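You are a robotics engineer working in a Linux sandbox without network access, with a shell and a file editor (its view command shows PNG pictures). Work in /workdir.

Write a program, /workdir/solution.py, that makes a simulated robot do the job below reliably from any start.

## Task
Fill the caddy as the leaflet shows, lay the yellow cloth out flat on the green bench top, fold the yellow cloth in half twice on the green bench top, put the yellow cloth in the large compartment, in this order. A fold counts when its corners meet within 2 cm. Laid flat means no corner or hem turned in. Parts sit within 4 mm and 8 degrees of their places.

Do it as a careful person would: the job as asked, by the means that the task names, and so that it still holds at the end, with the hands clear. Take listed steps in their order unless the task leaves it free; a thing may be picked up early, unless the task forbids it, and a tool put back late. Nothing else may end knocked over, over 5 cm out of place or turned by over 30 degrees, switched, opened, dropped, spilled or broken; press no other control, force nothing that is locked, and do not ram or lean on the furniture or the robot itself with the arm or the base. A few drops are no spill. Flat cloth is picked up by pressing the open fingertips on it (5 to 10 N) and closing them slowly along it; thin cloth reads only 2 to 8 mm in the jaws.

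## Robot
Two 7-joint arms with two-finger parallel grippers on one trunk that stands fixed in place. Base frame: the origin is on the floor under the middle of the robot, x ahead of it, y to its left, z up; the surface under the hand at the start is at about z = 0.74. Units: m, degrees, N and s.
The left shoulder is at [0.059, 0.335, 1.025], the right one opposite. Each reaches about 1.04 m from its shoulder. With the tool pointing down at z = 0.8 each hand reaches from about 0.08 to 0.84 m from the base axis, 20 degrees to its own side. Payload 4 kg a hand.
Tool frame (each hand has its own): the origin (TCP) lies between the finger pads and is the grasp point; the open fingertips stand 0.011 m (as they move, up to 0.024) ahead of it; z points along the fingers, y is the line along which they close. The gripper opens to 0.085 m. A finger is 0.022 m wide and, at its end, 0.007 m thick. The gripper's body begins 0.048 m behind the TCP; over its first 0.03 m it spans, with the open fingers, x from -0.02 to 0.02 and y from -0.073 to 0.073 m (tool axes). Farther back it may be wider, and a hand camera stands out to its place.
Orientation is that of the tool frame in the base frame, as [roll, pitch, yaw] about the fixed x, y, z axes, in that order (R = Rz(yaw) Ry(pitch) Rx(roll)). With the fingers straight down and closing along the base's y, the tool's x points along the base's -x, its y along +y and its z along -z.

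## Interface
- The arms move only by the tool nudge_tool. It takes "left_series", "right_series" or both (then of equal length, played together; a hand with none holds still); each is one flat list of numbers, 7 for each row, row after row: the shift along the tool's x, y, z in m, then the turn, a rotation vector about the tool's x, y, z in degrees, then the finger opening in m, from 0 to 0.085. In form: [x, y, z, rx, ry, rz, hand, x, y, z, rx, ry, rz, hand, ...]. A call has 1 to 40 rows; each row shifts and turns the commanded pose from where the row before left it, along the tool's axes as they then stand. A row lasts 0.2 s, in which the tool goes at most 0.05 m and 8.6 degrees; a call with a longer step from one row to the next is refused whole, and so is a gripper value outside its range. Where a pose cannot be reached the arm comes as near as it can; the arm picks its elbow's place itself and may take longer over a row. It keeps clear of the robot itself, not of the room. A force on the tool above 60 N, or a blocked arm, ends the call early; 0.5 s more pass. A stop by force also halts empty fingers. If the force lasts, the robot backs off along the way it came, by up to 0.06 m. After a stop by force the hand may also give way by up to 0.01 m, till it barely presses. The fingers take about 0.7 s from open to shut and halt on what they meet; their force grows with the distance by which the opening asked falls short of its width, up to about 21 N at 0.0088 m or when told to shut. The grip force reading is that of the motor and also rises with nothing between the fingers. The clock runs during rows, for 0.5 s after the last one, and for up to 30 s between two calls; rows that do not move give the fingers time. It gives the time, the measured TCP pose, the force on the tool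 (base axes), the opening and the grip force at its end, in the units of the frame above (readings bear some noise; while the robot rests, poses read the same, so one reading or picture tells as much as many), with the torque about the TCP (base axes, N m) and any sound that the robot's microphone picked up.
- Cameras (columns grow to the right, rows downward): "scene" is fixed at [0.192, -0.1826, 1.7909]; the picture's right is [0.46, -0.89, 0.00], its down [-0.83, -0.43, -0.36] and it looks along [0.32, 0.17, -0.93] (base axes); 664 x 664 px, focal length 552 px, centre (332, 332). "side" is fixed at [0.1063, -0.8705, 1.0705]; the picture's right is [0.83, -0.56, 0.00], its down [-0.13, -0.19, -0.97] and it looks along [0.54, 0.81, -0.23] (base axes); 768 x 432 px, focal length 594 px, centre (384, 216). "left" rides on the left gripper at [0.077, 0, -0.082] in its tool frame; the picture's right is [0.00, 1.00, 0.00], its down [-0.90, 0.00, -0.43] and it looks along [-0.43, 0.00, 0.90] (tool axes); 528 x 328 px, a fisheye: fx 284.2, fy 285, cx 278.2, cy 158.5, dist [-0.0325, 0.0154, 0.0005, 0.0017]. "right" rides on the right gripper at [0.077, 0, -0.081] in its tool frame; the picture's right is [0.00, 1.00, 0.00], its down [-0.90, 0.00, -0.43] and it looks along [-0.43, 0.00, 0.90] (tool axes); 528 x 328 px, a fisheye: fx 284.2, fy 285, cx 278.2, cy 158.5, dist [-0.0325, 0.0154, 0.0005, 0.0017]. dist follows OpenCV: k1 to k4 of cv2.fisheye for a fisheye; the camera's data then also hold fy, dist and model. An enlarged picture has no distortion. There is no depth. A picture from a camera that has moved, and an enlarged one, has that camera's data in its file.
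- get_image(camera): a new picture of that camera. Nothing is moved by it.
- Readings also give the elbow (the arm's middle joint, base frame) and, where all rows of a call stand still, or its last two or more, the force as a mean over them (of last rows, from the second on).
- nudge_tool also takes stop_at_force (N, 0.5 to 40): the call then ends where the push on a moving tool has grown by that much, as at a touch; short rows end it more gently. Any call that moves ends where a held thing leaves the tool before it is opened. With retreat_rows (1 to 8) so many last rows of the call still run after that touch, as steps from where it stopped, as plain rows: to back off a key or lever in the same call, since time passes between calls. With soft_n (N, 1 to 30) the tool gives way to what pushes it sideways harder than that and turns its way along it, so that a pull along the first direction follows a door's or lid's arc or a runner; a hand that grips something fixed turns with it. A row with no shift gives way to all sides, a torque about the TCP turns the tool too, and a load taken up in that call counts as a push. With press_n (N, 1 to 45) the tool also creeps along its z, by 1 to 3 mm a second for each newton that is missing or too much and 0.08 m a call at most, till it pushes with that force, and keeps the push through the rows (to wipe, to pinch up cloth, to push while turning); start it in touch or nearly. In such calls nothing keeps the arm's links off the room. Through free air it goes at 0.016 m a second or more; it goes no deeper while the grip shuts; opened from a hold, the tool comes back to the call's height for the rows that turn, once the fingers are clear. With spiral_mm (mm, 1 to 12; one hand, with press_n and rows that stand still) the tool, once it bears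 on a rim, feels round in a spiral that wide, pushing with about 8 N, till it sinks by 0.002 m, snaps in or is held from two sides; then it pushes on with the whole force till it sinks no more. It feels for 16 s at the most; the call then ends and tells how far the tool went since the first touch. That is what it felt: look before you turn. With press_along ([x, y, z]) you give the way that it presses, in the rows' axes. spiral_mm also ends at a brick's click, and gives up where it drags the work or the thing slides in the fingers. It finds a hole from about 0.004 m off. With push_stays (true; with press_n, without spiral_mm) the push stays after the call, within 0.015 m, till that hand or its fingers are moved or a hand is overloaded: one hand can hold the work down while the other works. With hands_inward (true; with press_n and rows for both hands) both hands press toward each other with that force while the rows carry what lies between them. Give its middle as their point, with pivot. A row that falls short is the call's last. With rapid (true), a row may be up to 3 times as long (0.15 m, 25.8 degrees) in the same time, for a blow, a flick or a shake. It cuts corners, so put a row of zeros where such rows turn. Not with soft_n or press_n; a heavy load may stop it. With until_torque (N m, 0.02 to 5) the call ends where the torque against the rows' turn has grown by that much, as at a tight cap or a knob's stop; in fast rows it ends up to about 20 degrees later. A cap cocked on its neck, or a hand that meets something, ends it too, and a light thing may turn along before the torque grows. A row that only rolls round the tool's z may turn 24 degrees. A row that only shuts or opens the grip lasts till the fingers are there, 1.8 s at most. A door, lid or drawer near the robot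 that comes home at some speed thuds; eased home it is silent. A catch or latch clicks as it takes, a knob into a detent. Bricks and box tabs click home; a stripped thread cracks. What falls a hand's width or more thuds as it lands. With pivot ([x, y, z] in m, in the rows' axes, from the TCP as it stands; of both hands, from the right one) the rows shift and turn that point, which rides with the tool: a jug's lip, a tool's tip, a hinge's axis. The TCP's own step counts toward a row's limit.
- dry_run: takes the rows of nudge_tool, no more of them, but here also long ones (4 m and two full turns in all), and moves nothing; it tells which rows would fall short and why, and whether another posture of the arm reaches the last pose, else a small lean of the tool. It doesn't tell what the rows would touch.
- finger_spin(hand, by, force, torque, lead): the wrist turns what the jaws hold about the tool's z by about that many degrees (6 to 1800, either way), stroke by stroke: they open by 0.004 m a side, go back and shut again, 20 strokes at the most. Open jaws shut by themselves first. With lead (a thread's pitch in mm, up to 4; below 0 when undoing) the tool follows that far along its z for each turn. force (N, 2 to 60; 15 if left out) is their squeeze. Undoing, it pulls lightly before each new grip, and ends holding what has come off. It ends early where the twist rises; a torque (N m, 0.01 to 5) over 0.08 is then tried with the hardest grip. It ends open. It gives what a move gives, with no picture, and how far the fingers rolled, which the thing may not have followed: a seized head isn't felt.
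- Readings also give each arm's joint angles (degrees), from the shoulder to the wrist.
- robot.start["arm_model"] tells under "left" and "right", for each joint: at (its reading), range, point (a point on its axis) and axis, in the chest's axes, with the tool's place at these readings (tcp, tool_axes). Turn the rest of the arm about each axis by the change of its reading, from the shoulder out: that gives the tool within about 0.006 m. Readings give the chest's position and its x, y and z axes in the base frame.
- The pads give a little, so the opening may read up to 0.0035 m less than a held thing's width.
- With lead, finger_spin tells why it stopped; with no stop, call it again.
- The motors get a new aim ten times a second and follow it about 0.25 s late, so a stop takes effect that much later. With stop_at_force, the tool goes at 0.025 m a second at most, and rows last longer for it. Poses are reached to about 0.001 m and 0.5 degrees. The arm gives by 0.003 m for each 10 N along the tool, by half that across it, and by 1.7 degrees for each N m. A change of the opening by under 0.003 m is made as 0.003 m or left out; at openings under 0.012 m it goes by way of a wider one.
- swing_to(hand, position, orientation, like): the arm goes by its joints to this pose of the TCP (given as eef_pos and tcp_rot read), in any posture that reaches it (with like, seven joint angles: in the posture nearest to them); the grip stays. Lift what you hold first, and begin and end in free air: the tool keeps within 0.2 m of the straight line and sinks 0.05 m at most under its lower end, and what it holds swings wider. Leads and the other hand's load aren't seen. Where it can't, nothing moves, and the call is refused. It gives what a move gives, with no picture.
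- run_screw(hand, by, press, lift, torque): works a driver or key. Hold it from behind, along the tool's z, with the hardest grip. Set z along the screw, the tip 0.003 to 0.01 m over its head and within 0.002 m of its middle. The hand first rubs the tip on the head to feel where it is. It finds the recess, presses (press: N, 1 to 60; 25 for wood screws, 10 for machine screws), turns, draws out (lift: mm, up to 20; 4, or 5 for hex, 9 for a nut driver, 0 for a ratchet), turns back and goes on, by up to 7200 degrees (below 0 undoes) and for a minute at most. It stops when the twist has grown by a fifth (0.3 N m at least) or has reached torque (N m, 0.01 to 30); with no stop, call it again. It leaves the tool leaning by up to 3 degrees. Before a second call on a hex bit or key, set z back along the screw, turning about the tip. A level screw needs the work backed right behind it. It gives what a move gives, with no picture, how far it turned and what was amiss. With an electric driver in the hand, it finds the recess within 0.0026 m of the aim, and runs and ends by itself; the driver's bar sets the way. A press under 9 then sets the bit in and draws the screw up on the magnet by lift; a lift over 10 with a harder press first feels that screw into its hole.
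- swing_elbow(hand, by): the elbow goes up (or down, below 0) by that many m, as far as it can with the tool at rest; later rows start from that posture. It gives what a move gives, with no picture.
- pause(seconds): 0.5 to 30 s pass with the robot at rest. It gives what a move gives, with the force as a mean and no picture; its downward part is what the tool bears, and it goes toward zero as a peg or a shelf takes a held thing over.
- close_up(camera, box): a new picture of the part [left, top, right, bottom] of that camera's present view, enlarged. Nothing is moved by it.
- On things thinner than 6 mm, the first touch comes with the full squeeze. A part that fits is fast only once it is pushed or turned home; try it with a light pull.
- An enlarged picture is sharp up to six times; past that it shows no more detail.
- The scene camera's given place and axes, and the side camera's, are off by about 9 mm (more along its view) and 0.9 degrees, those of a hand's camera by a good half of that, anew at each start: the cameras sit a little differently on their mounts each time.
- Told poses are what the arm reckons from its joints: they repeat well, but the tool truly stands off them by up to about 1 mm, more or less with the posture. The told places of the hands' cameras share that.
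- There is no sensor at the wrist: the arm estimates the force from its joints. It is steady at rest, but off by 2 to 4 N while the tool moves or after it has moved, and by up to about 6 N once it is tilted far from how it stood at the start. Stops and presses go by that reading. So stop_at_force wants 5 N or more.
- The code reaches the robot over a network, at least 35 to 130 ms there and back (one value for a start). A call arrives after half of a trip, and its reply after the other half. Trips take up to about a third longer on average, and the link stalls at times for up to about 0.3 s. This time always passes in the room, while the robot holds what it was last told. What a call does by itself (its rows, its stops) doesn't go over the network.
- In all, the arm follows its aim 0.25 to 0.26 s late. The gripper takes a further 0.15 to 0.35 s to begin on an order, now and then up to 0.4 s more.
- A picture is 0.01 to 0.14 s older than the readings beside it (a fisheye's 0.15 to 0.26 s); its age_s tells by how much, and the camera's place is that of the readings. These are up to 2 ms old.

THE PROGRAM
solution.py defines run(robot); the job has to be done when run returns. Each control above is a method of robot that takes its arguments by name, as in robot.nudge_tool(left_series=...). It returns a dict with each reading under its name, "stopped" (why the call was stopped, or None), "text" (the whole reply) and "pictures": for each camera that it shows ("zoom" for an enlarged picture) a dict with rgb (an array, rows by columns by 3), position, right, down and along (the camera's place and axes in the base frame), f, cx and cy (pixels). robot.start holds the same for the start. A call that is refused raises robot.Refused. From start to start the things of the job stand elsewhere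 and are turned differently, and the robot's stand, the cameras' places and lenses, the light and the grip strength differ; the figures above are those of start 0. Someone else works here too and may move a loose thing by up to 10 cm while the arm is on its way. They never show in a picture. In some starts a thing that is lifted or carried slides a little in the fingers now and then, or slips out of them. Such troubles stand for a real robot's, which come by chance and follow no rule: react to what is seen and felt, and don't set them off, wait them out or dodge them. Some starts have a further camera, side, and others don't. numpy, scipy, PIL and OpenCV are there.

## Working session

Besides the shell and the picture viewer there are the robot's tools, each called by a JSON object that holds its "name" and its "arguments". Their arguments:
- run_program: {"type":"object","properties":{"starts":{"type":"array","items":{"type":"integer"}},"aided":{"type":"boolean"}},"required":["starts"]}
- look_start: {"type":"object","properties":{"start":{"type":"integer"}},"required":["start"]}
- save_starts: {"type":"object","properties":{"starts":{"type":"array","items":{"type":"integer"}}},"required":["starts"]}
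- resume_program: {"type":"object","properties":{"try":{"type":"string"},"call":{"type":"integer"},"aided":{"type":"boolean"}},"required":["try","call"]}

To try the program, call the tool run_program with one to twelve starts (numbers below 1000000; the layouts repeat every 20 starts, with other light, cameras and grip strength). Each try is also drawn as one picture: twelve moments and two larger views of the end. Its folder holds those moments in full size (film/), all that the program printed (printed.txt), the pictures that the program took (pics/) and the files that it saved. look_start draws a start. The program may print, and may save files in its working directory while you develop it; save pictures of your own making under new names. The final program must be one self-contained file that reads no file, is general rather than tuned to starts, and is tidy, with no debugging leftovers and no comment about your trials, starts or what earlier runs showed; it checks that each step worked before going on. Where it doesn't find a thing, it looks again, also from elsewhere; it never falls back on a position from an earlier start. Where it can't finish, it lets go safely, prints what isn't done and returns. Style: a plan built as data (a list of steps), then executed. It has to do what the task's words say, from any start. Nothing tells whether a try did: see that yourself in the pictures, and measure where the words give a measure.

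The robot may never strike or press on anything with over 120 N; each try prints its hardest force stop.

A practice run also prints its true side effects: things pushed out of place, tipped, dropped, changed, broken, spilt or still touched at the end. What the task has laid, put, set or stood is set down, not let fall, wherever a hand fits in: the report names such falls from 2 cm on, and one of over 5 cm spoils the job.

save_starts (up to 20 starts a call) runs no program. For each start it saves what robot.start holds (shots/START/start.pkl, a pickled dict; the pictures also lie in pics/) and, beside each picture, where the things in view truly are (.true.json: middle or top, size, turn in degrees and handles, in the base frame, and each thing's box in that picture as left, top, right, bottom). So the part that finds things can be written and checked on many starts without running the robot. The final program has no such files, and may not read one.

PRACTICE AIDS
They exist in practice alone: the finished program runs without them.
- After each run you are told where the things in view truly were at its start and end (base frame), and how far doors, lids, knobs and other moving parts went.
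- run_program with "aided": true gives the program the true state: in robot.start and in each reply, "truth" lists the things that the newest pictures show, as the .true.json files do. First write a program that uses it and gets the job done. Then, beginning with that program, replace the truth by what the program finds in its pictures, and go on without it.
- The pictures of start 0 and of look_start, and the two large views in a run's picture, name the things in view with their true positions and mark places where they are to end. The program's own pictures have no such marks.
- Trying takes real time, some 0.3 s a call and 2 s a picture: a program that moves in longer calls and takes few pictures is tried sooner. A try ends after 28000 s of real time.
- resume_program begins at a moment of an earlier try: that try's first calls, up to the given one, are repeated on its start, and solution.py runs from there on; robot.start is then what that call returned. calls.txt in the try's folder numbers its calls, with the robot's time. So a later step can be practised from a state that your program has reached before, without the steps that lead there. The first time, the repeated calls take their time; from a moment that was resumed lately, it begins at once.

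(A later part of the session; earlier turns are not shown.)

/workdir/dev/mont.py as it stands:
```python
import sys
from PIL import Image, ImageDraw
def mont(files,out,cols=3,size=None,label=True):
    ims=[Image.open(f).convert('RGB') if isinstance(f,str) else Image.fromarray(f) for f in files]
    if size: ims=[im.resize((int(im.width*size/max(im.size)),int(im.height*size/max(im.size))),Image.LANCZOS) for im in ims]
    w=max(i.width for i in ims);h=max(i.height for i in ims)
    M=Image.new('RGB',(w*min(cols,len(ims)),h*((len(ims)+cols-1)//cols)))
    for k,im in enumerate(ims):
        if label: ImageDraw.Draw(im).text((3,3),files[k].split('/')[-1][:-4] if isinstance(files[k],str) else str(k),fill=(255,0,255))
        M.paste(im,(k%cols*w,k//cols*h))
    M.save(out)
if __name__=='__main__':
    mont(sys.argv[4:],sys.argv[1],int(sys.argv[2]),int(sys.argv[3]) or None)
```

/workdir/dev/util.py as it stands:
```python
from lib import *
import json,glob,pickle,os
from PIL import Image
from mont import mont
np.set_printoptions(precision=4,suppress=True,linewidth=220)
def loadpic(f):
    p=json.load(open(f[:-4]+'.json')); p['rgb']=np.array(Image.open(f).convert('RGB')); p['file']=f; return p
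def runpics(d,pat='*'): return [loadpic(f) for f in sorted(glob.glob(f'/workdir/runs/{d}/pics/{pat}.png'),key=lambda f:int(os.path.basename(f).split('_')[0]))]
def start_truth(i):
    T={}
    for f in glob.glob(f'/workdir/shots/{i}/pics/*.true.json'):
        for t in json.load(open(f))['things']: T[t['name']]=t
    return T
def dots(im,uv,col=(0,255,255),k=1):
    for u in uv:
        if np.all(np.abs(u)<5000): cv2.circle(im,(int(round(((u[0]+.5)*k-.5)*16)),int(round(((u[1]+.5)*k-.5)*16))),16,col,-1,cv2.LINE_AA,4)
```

```bash
cd /workdir; ls runs/006_start1/pics/*.png | xargs -n1 basename | tr '\n' ' '; cat dev/e3.py | head -70; cat /tmp/fb.py | head -80; cat /tmp/fc.py | head -70
```

```text
000_left.png 000_right.png 000_scene.png 000_side.png 008_zoom.png 009_zoom.png 012_zoom.png 014_zoom.png 016_zoom.png 019_zoom.png 021_zoom.png 024_zoom.png 026_zoom.png 028_zoom.png 031_zoom.png 033_zoom.png 035_zoom.png 038_zoom.png 041_zoom.png 043_zoom.png 045_zoom.png 053_zoom.png 054_zoom.png 057_zoom.png 060_zoom.png 062_zoom.png 067_zoom.png 073_zoom.png 083_zoom.png 092_zoom.png 098_zoom.png 107_zoom.png 113_zoom.png 123_zoom.png 132_zoom.png 138_zoom.png def park(rig,arm):
    p=Pose(arm.shoulder+[0.13,arm.sign*0.29,0.10],arm.sign*110)
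    rig.swing(arm,p,arm.posture(p))
def view_pose(target,dist,heading,pitch=0):
    p=Pose(np.zeros(3),heading,lean_toward(toward(heading),pitch))
    along=p.axes@unit([-0.30,0,0.95])
    return p.shifted(target-dist*along-p.axes@[0.077,0,-0.082])
def tip(w): return -0.0367+np.sqrt(0.0605**2-(w/2-0.0052)**2)
def run(robot):
  robot=Spy(robot); rig=Rig(robot)
  def shot(arm,box,tag):
      robot.close_up(camera=arm.side,box=box); SHOTS[-1]['tag']=tag
  try:
    for arm in rig.arms.values(): park(rig,arm)
    T={t['name']:t for t in robot.start['truth']}
    c=np.array(T['wooden caddy']['centre']); yaw=T['wooden caddy']['yaw']
    pk=c+spin(yaw)@[0,-0.10,0]
    for arm in (rig.right,rig.left):
        g=np.array(T['green bench top']['top'])
        rig.go(arm,Pose(np.array([g[0]-0.15,arm.sign*0.35,1.05]),arm.sign*90))
        home=Pose(np.array([g[0]-0.18,arm.sign*0.05,1.0]),arm.sign*270)
        rig.go(arm,home,still=3)
        shot(arm,[70,180,218,328],'f0'); shot(arm,[338,180,486,328],'f1')
        for h in (20,100,190,290):
            for tgt,d,pitch in ((c,0.40,10),(pk,0.24,0),(pk,0.26,-22),(pk,0.3,22)):
                p=view_pose(tgt,d,arm.sign*h,pitch)
                if d<0.35 and toward(arm.sign*h)[0]<-0.5 and pk[0]>g[0]-0.05: continue
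                if arm.posture(p) is None: continue
                try: rig.go(arm,p,still=3)
                except Trouble as e: log(e); continue
                if length(arm.pose.pos-p.pos)<0.01:
                    shot(arm,[130,0,426,296] if d>0.3 else [120,0,436,316],'caddy')
        rig.go(arm,home)
        if arm is rig.right: park(rig,arm)
    for n,hs,w in (('divider',(0.016,),0.008),('cream shoe brush',(0.005,0.026),0.035),('black shoe brush',(0.026,),0.035),('round dauber',(0.004,0.02),0.036),('red wax tin',(0.010,),0.036)):
        t=T[n]; p=np.array(t['centre']); yaw=t['yaw'] if 'r'!=n[0] else 90
        if n=='divider': hh=0
        ps=[Pose(at_height(p,0.88),yaw+k) for k in (0,180)]
        ps=[q for q in ps if arm.posture(q,25) is not None and arm.posture(q.at(0.77),8) is not None]
        if not ps: continue
        q=ps[0]
        if n=='divider': q=q.shifted(q.axes@[0.035,0,0])
        rig.go(arm,q.at(0.92),opening=0.085)
        rig.go(arm,q.at(0.86).shifted(q.axes@[-0.03,0,0]),still=3); shot(arm,[130,0,426,296],'over '+n)
        for h in hs:
            rig.go(arm,q.at(0.83),opening=w+0.025)
            rig.go(arm,q.at(0.74+h+tip(w)),speed=0.1,still=1)
            rig.grip({arm:0.0}); show(arm,f'{n} {h} gripped'); log(LAST['left_finger_force'])
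            rig.go(arm,q.at(0.74+h+tip(w)+0.04),speed=0.1,still=2)
            shot(arm,[130,0,426,296],'held '+n); log(truth(n), arm.width)
            rig.go(arm,q.at(0.74+h+tip(w)+0.005),speed=0.1)
            s=rig.go(arm,q.at(0.74+h+tip(w)-0.004),speed=0.01,stop_at_force=5); show(arm,'down')
            rig.grip({arm:w+0.02})
            rig.go(arm,q.at(0.83),speed=0.1)
        rig.go(arm,q.at(0.92))
  finally: save_shots()
import sys; sys.path.insert(0,'/workdir/dev')
from util import *
OFF=np.array([0.077,0,-0.081]); sa=0.4301; ca=np.sqrt(1-sa*sa)
CAM=np.array([[0,1,0],[-ca,0,-sa],[-sa,0,ca]])
def walls():
    P=[];T=[];N=[];K=[]
    def seg(a,b,inw,kind,n):
        a=np.array(a);b=np.array(b)
        for s in (np.arange(n)+.5)/n: P.append([*(a+s*(b-a)),.77]);T.append([*unit(b-a),0]);N.append([*inw,0]);K.append(kind)
    W,L,t=.11387,.17187,.00574
    for s in (1,-1):
        seg((s*W,-L+.01),(s*W,L-.01),(-s,0),0,40); seg((-W+.01,s*L),(W-.01,s*L),(0,-s),0,26)
        seg((s*(W-t),-L+.01),(s*(W-t),L-.01),(s,0),1,40); seg((-W+.01,s*(L-t)),(W-.01,s*(L-t)),(0,s),1,26)
    return map(np.array,(P,T,N,K))
P,T,N,K=walls()
def place(c,P): return P@spin(np.degrees(c[2])).T+[c[0],c[1],0]
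out=[]
for i in (1,7,16):
    S=pickle.load(open(f'/workdir/runs/006_start{i}/shots.pkl','rb')); st=pickle.load(open(f'/workdir/shots/{i}/start.pkl','rb')); tc=start_truth(i)['wooden caddy']
    for side in SIDES:
        a=Arm(side,st); vs=[]
        for s in S:
            if s['cam']==side and s['tag']=='caddy':
                a.take_readings(s['read']); vs.append(View(dict(s['pic'],position=a.pose.pos+a.pose.axes@OFF)))
        x=np.r_[np.zeros(6),tc['centre'][:2],np.radians(tc['yaw'])]
        for reach,kinds in [(25,[0]),(12,[0]),(6,[0,1]),(3,[0,1]),(2,[0,1])]:
            obs=[]; R=spin(np.degrees(x[8]))
            for v in vs:
                v.remount(x[:6]); f=v.rgb.astype(np.float32); img=f[...,0] if reach<10 else f[...,0]-f[...,1]
                uv,n,s=snap_to_edges(v,img,place(x[6:],P),T@R.T,N@R.T,reach); ok=np.isin(K,kinds)&(s>4)&(uv[:,1]<330)
                obs.append((v,P[ok],uv[ok],n[ok]))
            r=least_squares(lambda x:np.concatenate([np.sum((v.remount(x[:6]).project(place(x[6:],p))-uv)*n,-1) for v,p,uv,n in obs]),x,loss='cauchy',f_scale=max(.4,reach/6),x_scale=.01,max_nfev=15); x=r.x
        print(i,side,len(vs),x[:3]*1000,np.degrees(x[3:6]),x[6:8],np.degrees(x[8]).round(2),np.median(np.abs(r.fun)).round(2))
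        fs=[dict(s['pic'],position=OFF,right=CAM[0],down=CAM[1],along=CAM[2]) for s in S if s['cam']==side and s['tag'] in('f0','f1')]
        out.append((x[:6],fs,[s['read'][side+'_grip_width'] for s in S if s['cam']==side and s['tag']=='f0'][0]))
pickle.dump(out,open('/tmp/fb.pkl','wb'))
ims=[]
for m,fs,w in out[:2]:
    for p in fs: ims.append((255*(p['rgb']/255.)**0.6).astype(np.uint8))
mont(ims,'/workdir/my/a.png',4,450); print([o[2] for o in out],fs[0]['f'])
import sys; sys.path.insert(0,'/workdir/dev')
from util import *
D=pickle.load(open('/tmp/fb.pkl','rb'))
# each edge: two end points (x,y,z) for the +y finger, bright side
E0=np.array([[[11,44.2,-24],[11,44.2,6]],[[11,49,-24],[11,49,-4]],[[11,45.2,-26.5],[11,48.2,-26.5]],[[-11,42.5,-24],[-11,42.5,5]],[[-6,42.5,11],[6,42.5,11]]])/1000
BR=np.array([[0,1,0],[0,-1,0],[0,0,1],[0,-1,0],[0,-1,0]],float); NS=[16,10,6,16,8]
def model(E,s):
    P=np.concatenate([np.linspace(e[0],e[1],n) for e,n in zip(E,NS)]); T=np.repeat(unit(E[:,1]-E[:,0]),NS,0); N=np.repeat(BR,NS,0)
    f=[1,s,1]; return P*f,T*f,N*f
def lum(v): return np.sqrt(v.rgb.astype(np.float32).mean(-1))*16
def geom(p):
    E=E0.copy(); E[0,0,1]+=p[0];E[0,1,1]+=p[1];E[1,0,1]+=p[2];E[1,1,1]+=p[3];E[2,:,2]+=p[4];E[3,0,1]+=p[5];E[3,1,1]+=p[6];E[4,0,1]+=p[7];E[4,1,1]+=p[8]; return E
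p=np.zeros(9)
for reach in (8,5,3,2):
    obs=[]
    for m,fs,w in D[1::2]:
        for pic,s in zip(fs,(-1,1)):
            v=View(pic,m); P,T,N=model(geom(p),s); uv,n,st=snap_to_edges(v,lum(v),P,T,N,reach); obs.append((v,s,uv,n,st>2))
    r=least_squares(lambda p:np.concatenate([np.sum((v.project(model(geom(p),s)[0])-uv)*n,-1)[ok] for v,s,uv,n,ok in obs]),p,loss='soft_l1',x_scale=.001); p=r.x
    print(reach,p*1000,np.median(np.abs(r.fun)))
E=geom(p); print((E*1000).round(2).tolist())
def calib(fs,E):
    vs=[View(q) for q in fs]; ims=[lum(v) for v in vs]; Ms=[model(E,s) for s in (-1,1)]
    grid=np.stack(np.meshgrid(*[np.arange(-a,a+1e-4,b) for a,b in ((.012,.0008),(.012,.0008),(.022,.002))]),-1).reshape(-1,3)
    score=0
    for v,im,(P,T,N) in zip(vs,ims,Ms):
        bl=cv2.GaussianBlur(im,(0,0),2.5); u0=v.project(P); n=across(unit(v.project(P+1e-3*T)-u0)); n*=np.sign(np.sum(n*(v.project(P+1e-3*N)-u0),-1))[:,None]
        uv=v.project(P-(grid@v.axes.T)[:,None]); score=score+np.clip(sample(bl,uv+4*n)-sample(bl,uv-4*n),-25,25).sum(1)
    m=np.r_[grid[np.argmax(score)],0,0,0]
    for reach in (10,6,3,2):
        obs=[]
        for v,im,(P,T,N) in zip(vs,ims,Ms):
            uv,n,st=snap_to_edges(v.remount(m),im,P,T,N,reach); ok=st>2; obs.append((v,P[ok],uv[ok],n[ok]))
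        r=least_squares(lambda m:np.concatenate([np.sum((v.remount(m).project(P)-uv)*n,-1) for v,P,uv,n in obs]+[m*[100,100,60,60,60,60]*0.3]),m,loss='cauchy',f_scale=max(.3,reach/6),x_scale=.01); m=r.x
    return m,np.median(np.abs(r.fun)),len(r.fun)
for m,fs,w in D:
    m2,e,n=calib(fs,E); v1,v2=View(fs[0],m),View(fs[0],m2)
    Q=np.array([[0,0,0.01],[.07,0,0.02],[.05,.05,.12],[0,0,.25]])
    err=[(v2.origin+(q-v1.origin)@v1.axes@v2.axes.T-q)*1000 for q in Q]
    print((m2-m)[:3]*1000,np.degrees(m2-m)[3:].round(2),round(e,2),n,np.round(err,1).tolist())
```

```bash
cd /workdir; cp /tmp/fb.py /tmp/fc.py dev/; python3 dev/mont.py my/a.png 4 450 $(ls runs/006_start1/pics/*zoom.png | sed -n '4,5p;18,28p' | head -12); python3 - <<'EOF'
import pickle
S=pickle.load(open('/workdir/runs/006_start1/shots.pkl','rb')); print([(s['n'],s['tag']) for s in S][17:], S[-1]['pic']['rgb'].shape)
EOF
```

```text
[(41, 'f0'), (42, 'f1'), (44, 'caddy'), (46, 'caddy'), (48, 'caddy'), (52, 'over cream shoe brush'), (57, 'held cream shoe brush'), (66, 'held cream shoe brush'), (74, 'over black shoe brush'), (79, 'held black shoe brush'), (87, 'over round dauber'), (92, 'held round dauber'), (101, 'held round dauber'), (109, 'over red wax tin'), (114, 'held red wax tin')] (528, 528, 3)
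```

View /workdir/my/a.png

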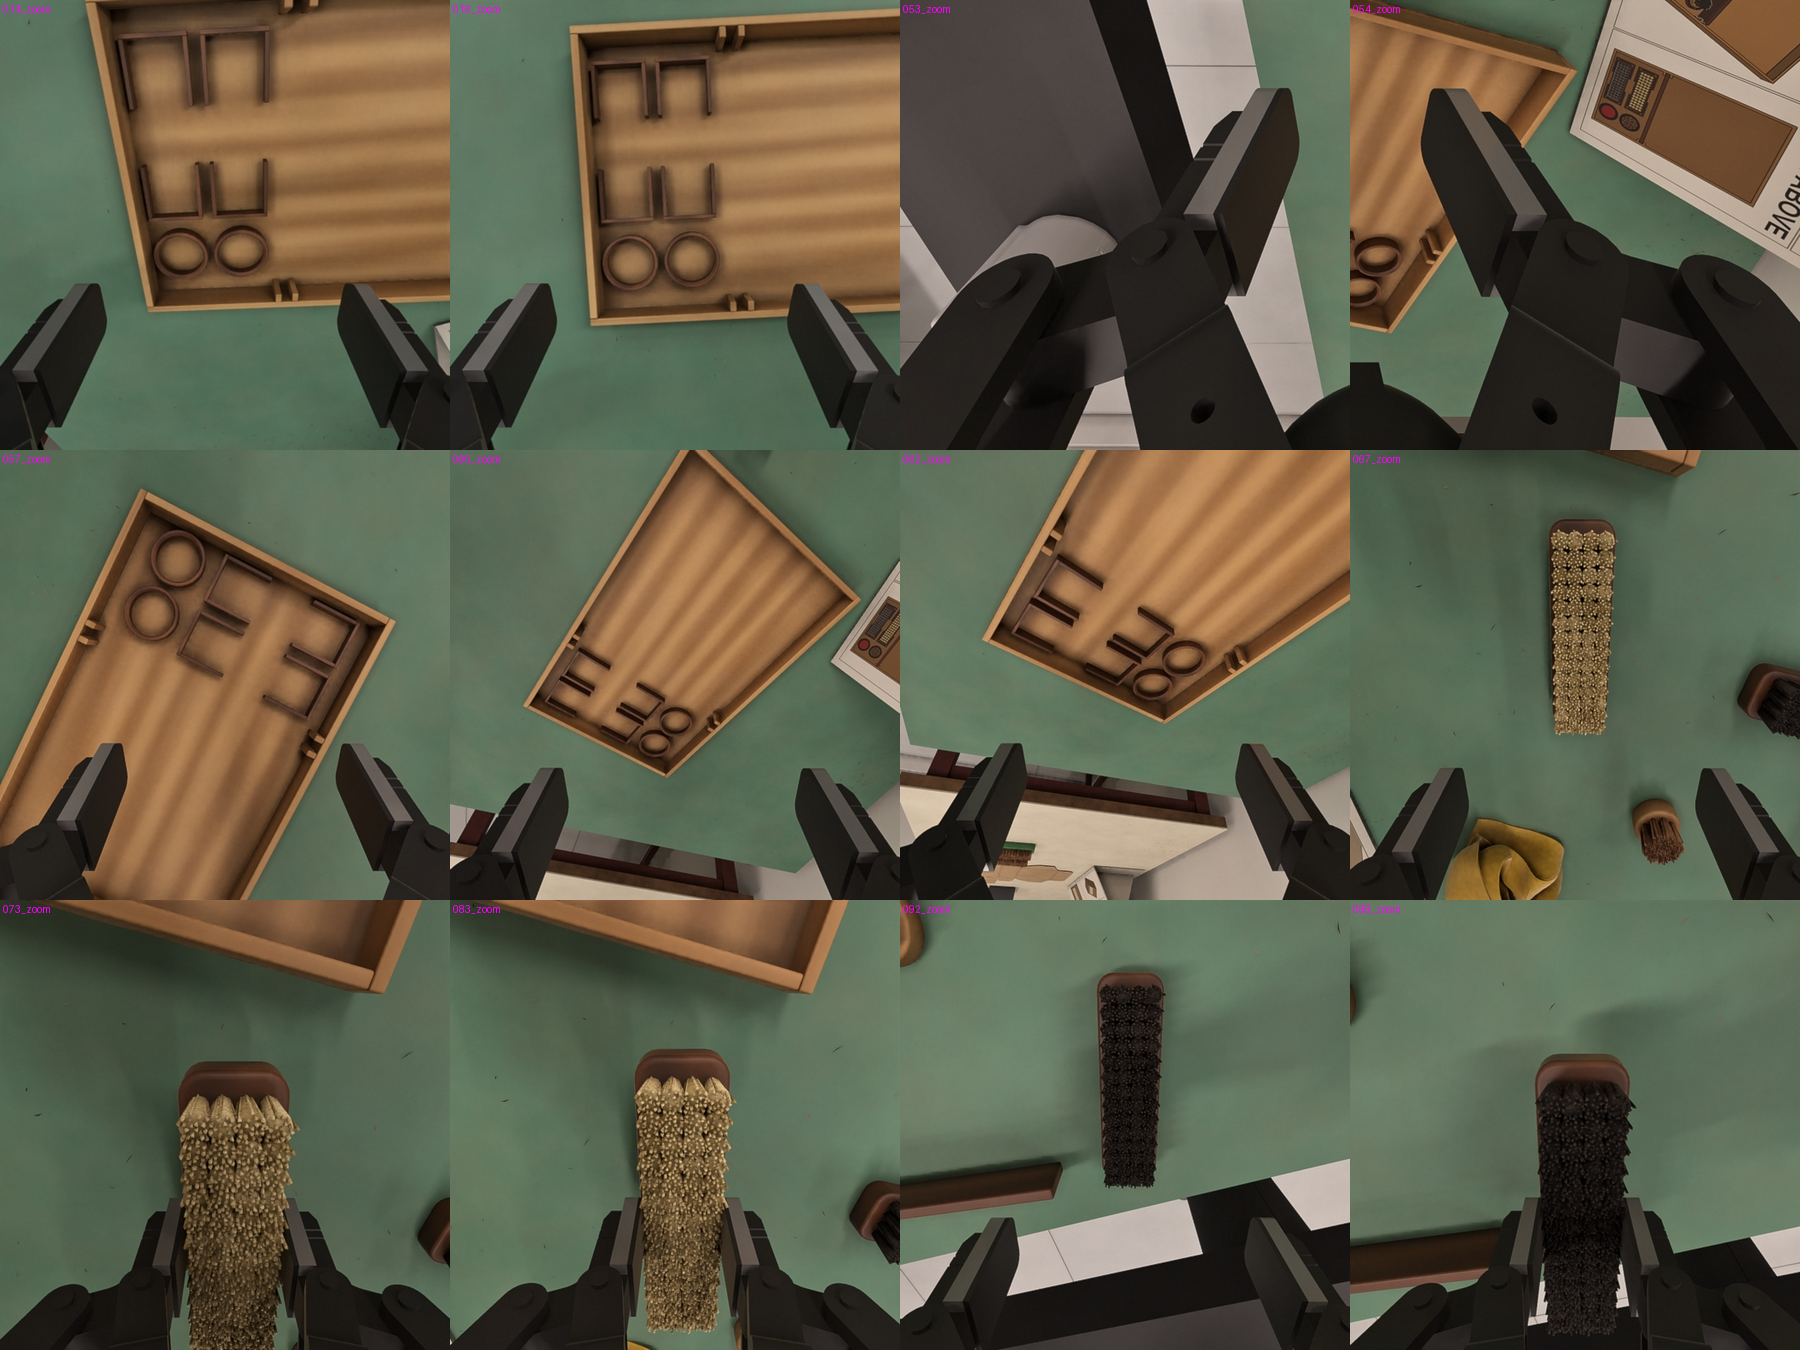

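```bash
cd /workdir; python3 dev/mont.py my/a.png 4 400 $(ls runs/006_start1/pics/*zoom.png | tail -5) $(ls runs/006_start7/pics/*zoom.png | tail -12 | head -3); python3 - <<'EOF'
import pickle
S=pickle.load(open('/workdir/runs/006_start7/shots.pkl','rb')); print([(s['n'],s['tag']) for s in S][-12:])
S=pickle.load(open('/workdir/runs/006_start16/shots.pkl','rb')); print([(s['n'],s['tag']) for s in S][-12:])
EOF
grep -h "gripped" runs/006_start1/log.txt | cut -c1-150
```

```text
[(36, 'caddy'), (38, 'caddy'), (42, 'over divider'), (47, 'held divider'), (55, 'over cream shoe brush'), (60, 'held cream shoe brush'), (69, 'held cream shoe brush'), (77, 'over black shoe brush'), (82, 'held black shoe brush'), (90, 'over round dauber'), (95, 'held round dauber'), (104, 'held round dauber')]
[(38, 'caddy'), (40, 'caddy'), (44, 'over cream shoe brush'), (49, 'held cream shoe brush'), (58, 'held cream shoe brush'), (66, 'over black shoe brush'), (71, 'held black shoe brush'), (79, 'over round dauber'), (84, 'held round dauber'), (93, 'held round dauber'), (101, 'over red wax tin'), (106, 'held red wax tin')]
[135] cream shoe brush 0.005 gripped left pos [0.5405 0.05   0.769 ] h 86.8 err [0.5 0.  1.5] F [ 0.04 -1.35  0.05] w 0.0349 q [  6.  61. -47.  81.  4
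[147] cream shoe brush 0.026 gripped left pos [0.5395 0.0505 0.7887] h 87.3 err [-0.5  0.5  0.2] F [-0.87 -1.46  0.25] w 0.0314 q [  6.  58. -47.  81.
[164] black shoe brush 0.026 gripped left pos [0.3742 0.1094 0.7888] h 163.6 err [-0.8  0.4  0.3] F [-1.01  0.61 -0.3 ] w 0.0307 q [ 15.  38. -29. 117
[181] round dauber 0.004 gripped left pos [0.4863 0.2075 0.7664] h 90.2 err [-0.7  0.5 -0. ] F [-0.18 -1.1  -0.55] w 0.0352 q [-12.  50. -43. 106.  49
[193] round dauber 0.02 gripped left pos [0.487  0.207  0.7823] h 90.2 err [ 0.   0.  -0.1] F [ 0.    0.05 -0.02] w 0.0314 q [-12.  48. -44. 105.  46.
[211] red wax tin 0.01 gripped left pos [0.3559 0.5049 0.7723] h 89.8 err [ 0.9  0.9 -0.1] F [ 0.39 -1.4   0.03] w 0.0355 q [-62.  43. -44. 125.  55. 
```

View /workdir/my/a.png

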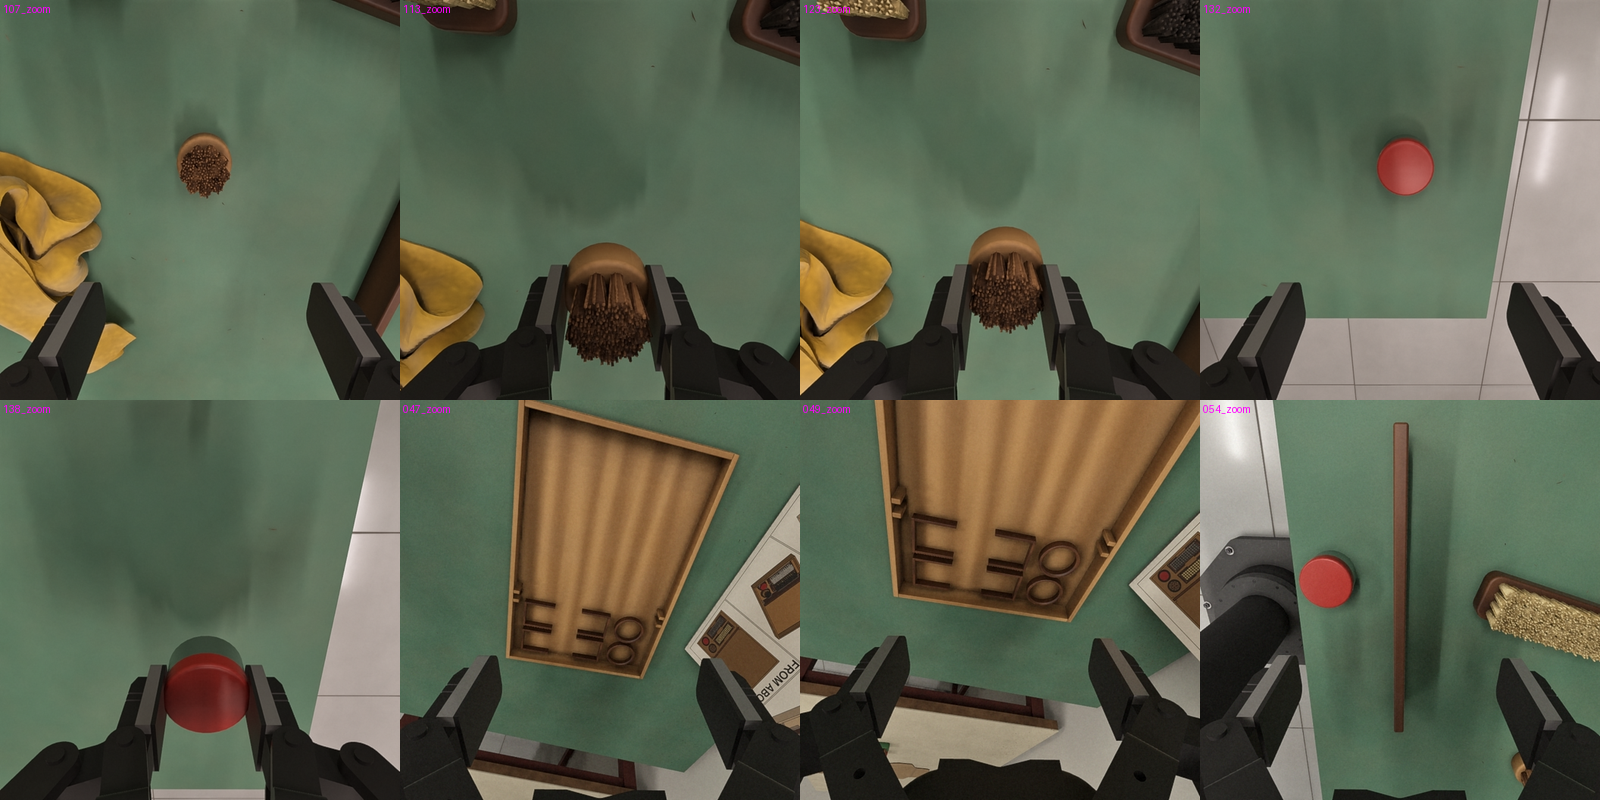

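```bash
cd /workdir; python3 - <<'EOF'
import sys; sys.path.insert(0,'dev')
from util import *
for i in range(20):
    T=start_truth(i); l=T.get('shoe care set leaflet'); g=T['green bench top']; st=pickle.load(open(f'shots/{i}/start.pkl','rb'))
    print(i,g['top'],g.get('yaw'),l and (l['centre'],l['size'],l['yaw'],l.get('tilt')), st['left_eef_pos'],st['right_eef_pos'], np.round(st['pictures']['side']['position'],2) if 'side' in st['pictures'] else None)
EOF
```

```text
0 [0.68, -0.1, 0.74] -90.0 None [0.4919, 0.2301, 1.0017] [0.4726, -0.2683, 1.0834] [ 0.11 -0.87  1.07]
1 [0.63, 0.0, 0.74] -90.0 ([0.824, 0.038, 0.873], [0.42, 0.193, 0.265], -88.0, 0) [0.5307, 0.329, 0.9971] [0.4387, -0.1369, 1.0557] [ 0.03 -0.78  1.13]
2 [0.53, 0.0, 0.74] -90.0 ([0.753, -0.013, 0.873], [0.42, 0.193, 0.265], -91.0, 0) [0.4761, 0.262, 1.075] [0.4469, -0.1084, 1.0712] [ 0.12 -0.88  1.11]
3 [0.63, 0.0, 0.74] -90.0 None [0.4666, 0.2784, 1.0522] [0.4387, -0.1372, 1.0839] [ 0.28 -0.93  1.24]
4 [0.63, 0.0, 0.74] -90.0 ([0.85, -0.01, 0.873], [0.42, 0.193, 0.265], -91.0, 0) [0.5259, 0.3399, 0.9988] [0.5187, -0.1586, 0.9967] [ 0.3  -0.94  1.13]
5 [0.53, -0.15, 0.74] -90.0 ([0.748, -0.258, 0.873], [0.42, 0.193, 0.265], -91.0, 0) [0.5385, 0.073, 1.0561] [0.5188, -0.5028, 1.0371] [ 0.13 -1.21  1.17]
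6 [0.68, -0.1, 0.74] -90.0 ([0.885, -0.139, 0.873], [0.42, 0.193, 0.265], -89.0, 0) [0.4228, 0.1801, 1.0814] [0.4974, -0.2187, 1.0374] [-0.06 -1.23  1.16]
7 [0.68, 0.05, 0.74] -90.0 None [0.5273, 0.3538, 0.9866] [0.4475, -0.1035, 1.0643] [0.01 0.79 1.22]
8 [0.53, 0.0, 0.74] -90.0 ([0.759, 0.0, 0.873], [0.42, 0.193, 0.265], -90.0, 0) [0.5407, 0.318, 0.9843] [0.4464, -0.1109, 1.0653] [0.13 0.95 1.14]
9 [0.63, 0.0, 0.74] -90.0 ([0.86, 0.053, 0.873], [0.42, 0.193, 0.265], -92.0, 0) [0.5094, 0.1903, 1.0307] [0.5204, -0.1568, 1.0395] [0.12 0.94 1.23]
10 [0.68, 0.05, 0.74] -90.0 ([0.86, 0.042, 0.873], [0.42, 0.193, 0.265], -102.0, 0) [0.4989, 0.2157, 1.0353] [0.446, -0.1098, 1.0865] [0.23 0.9  1.29]
11 [0.53, -0.1, 0.74] -90.0 ([0.723, -0.061, 0.873], [0.42, 0.193, 0.265], -99.0, 0) [0.5306, 0.118, 0.993] [0.4296, -0.3342, 1.0822] [0.16 1.08 1.36]
12 [0.73, 0.05, 0.74] -90.0 None [0.4727, 0.2669, 1.0151] [0.4303, -0.163, 1.059] [ 0.2  -0.84  1.12]
13 [0.63, -0.05, 0.74] -90.0 None [0.4211, 0.1854, 1.0852] [0.4837, -0.2475, 1.0387] [ 0.13 -0.87  1.1 ]
14 [0.68, 0.0, 0.74] -90.0 None [0.5057, 0.1984, 1.0543] [0.5089, -0.1908, 1.0401] [ 0.3  -0.93  1.11]
15 [0.73, -0.1, 0.74] -90.0 None [0.5334, 0.1031, 1.0015] [0.5512, -0.2991, 0.9783] [0.09 0.6  1.21]
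16 [0.63, 0.0, 0.74] -90.0 None [0.4735, 0.2656, 1.0305] [0.4297, -0.1639, 1.0616] [ 0.14 -0.8   1.31]
17 [0.63, 0.0, 0.74] -90.0 ([0.833, 0.082, 0.873], [0.42, 0.193, 0.265], -85.0, 0) [0.4941, 0.2256, 1.0198] [0.4389, -0.1366, 1.0875] [-0.01 -0.82  1.09]
18 [0.58, -0.1, 0.74] -90.0 ([0.816, -0.102, 0.873], [0.42, 0.193, 0.265], -89.0, 0) [0.521, 0.1526, 1.0014] [0.4836, -0.2467, 1.0375] [0.11 0.86 1.15]
19 [0.63, -0.05, 0.74] -90.0 ([0.858, 0.011, 0.873], [0.42, 0.193, 0.265], -89.0, 0) [0.4246, 0.1772, 1.0826] [0.5132, -0.1788, 1.0409] [0.04 0.76 1.15]
```

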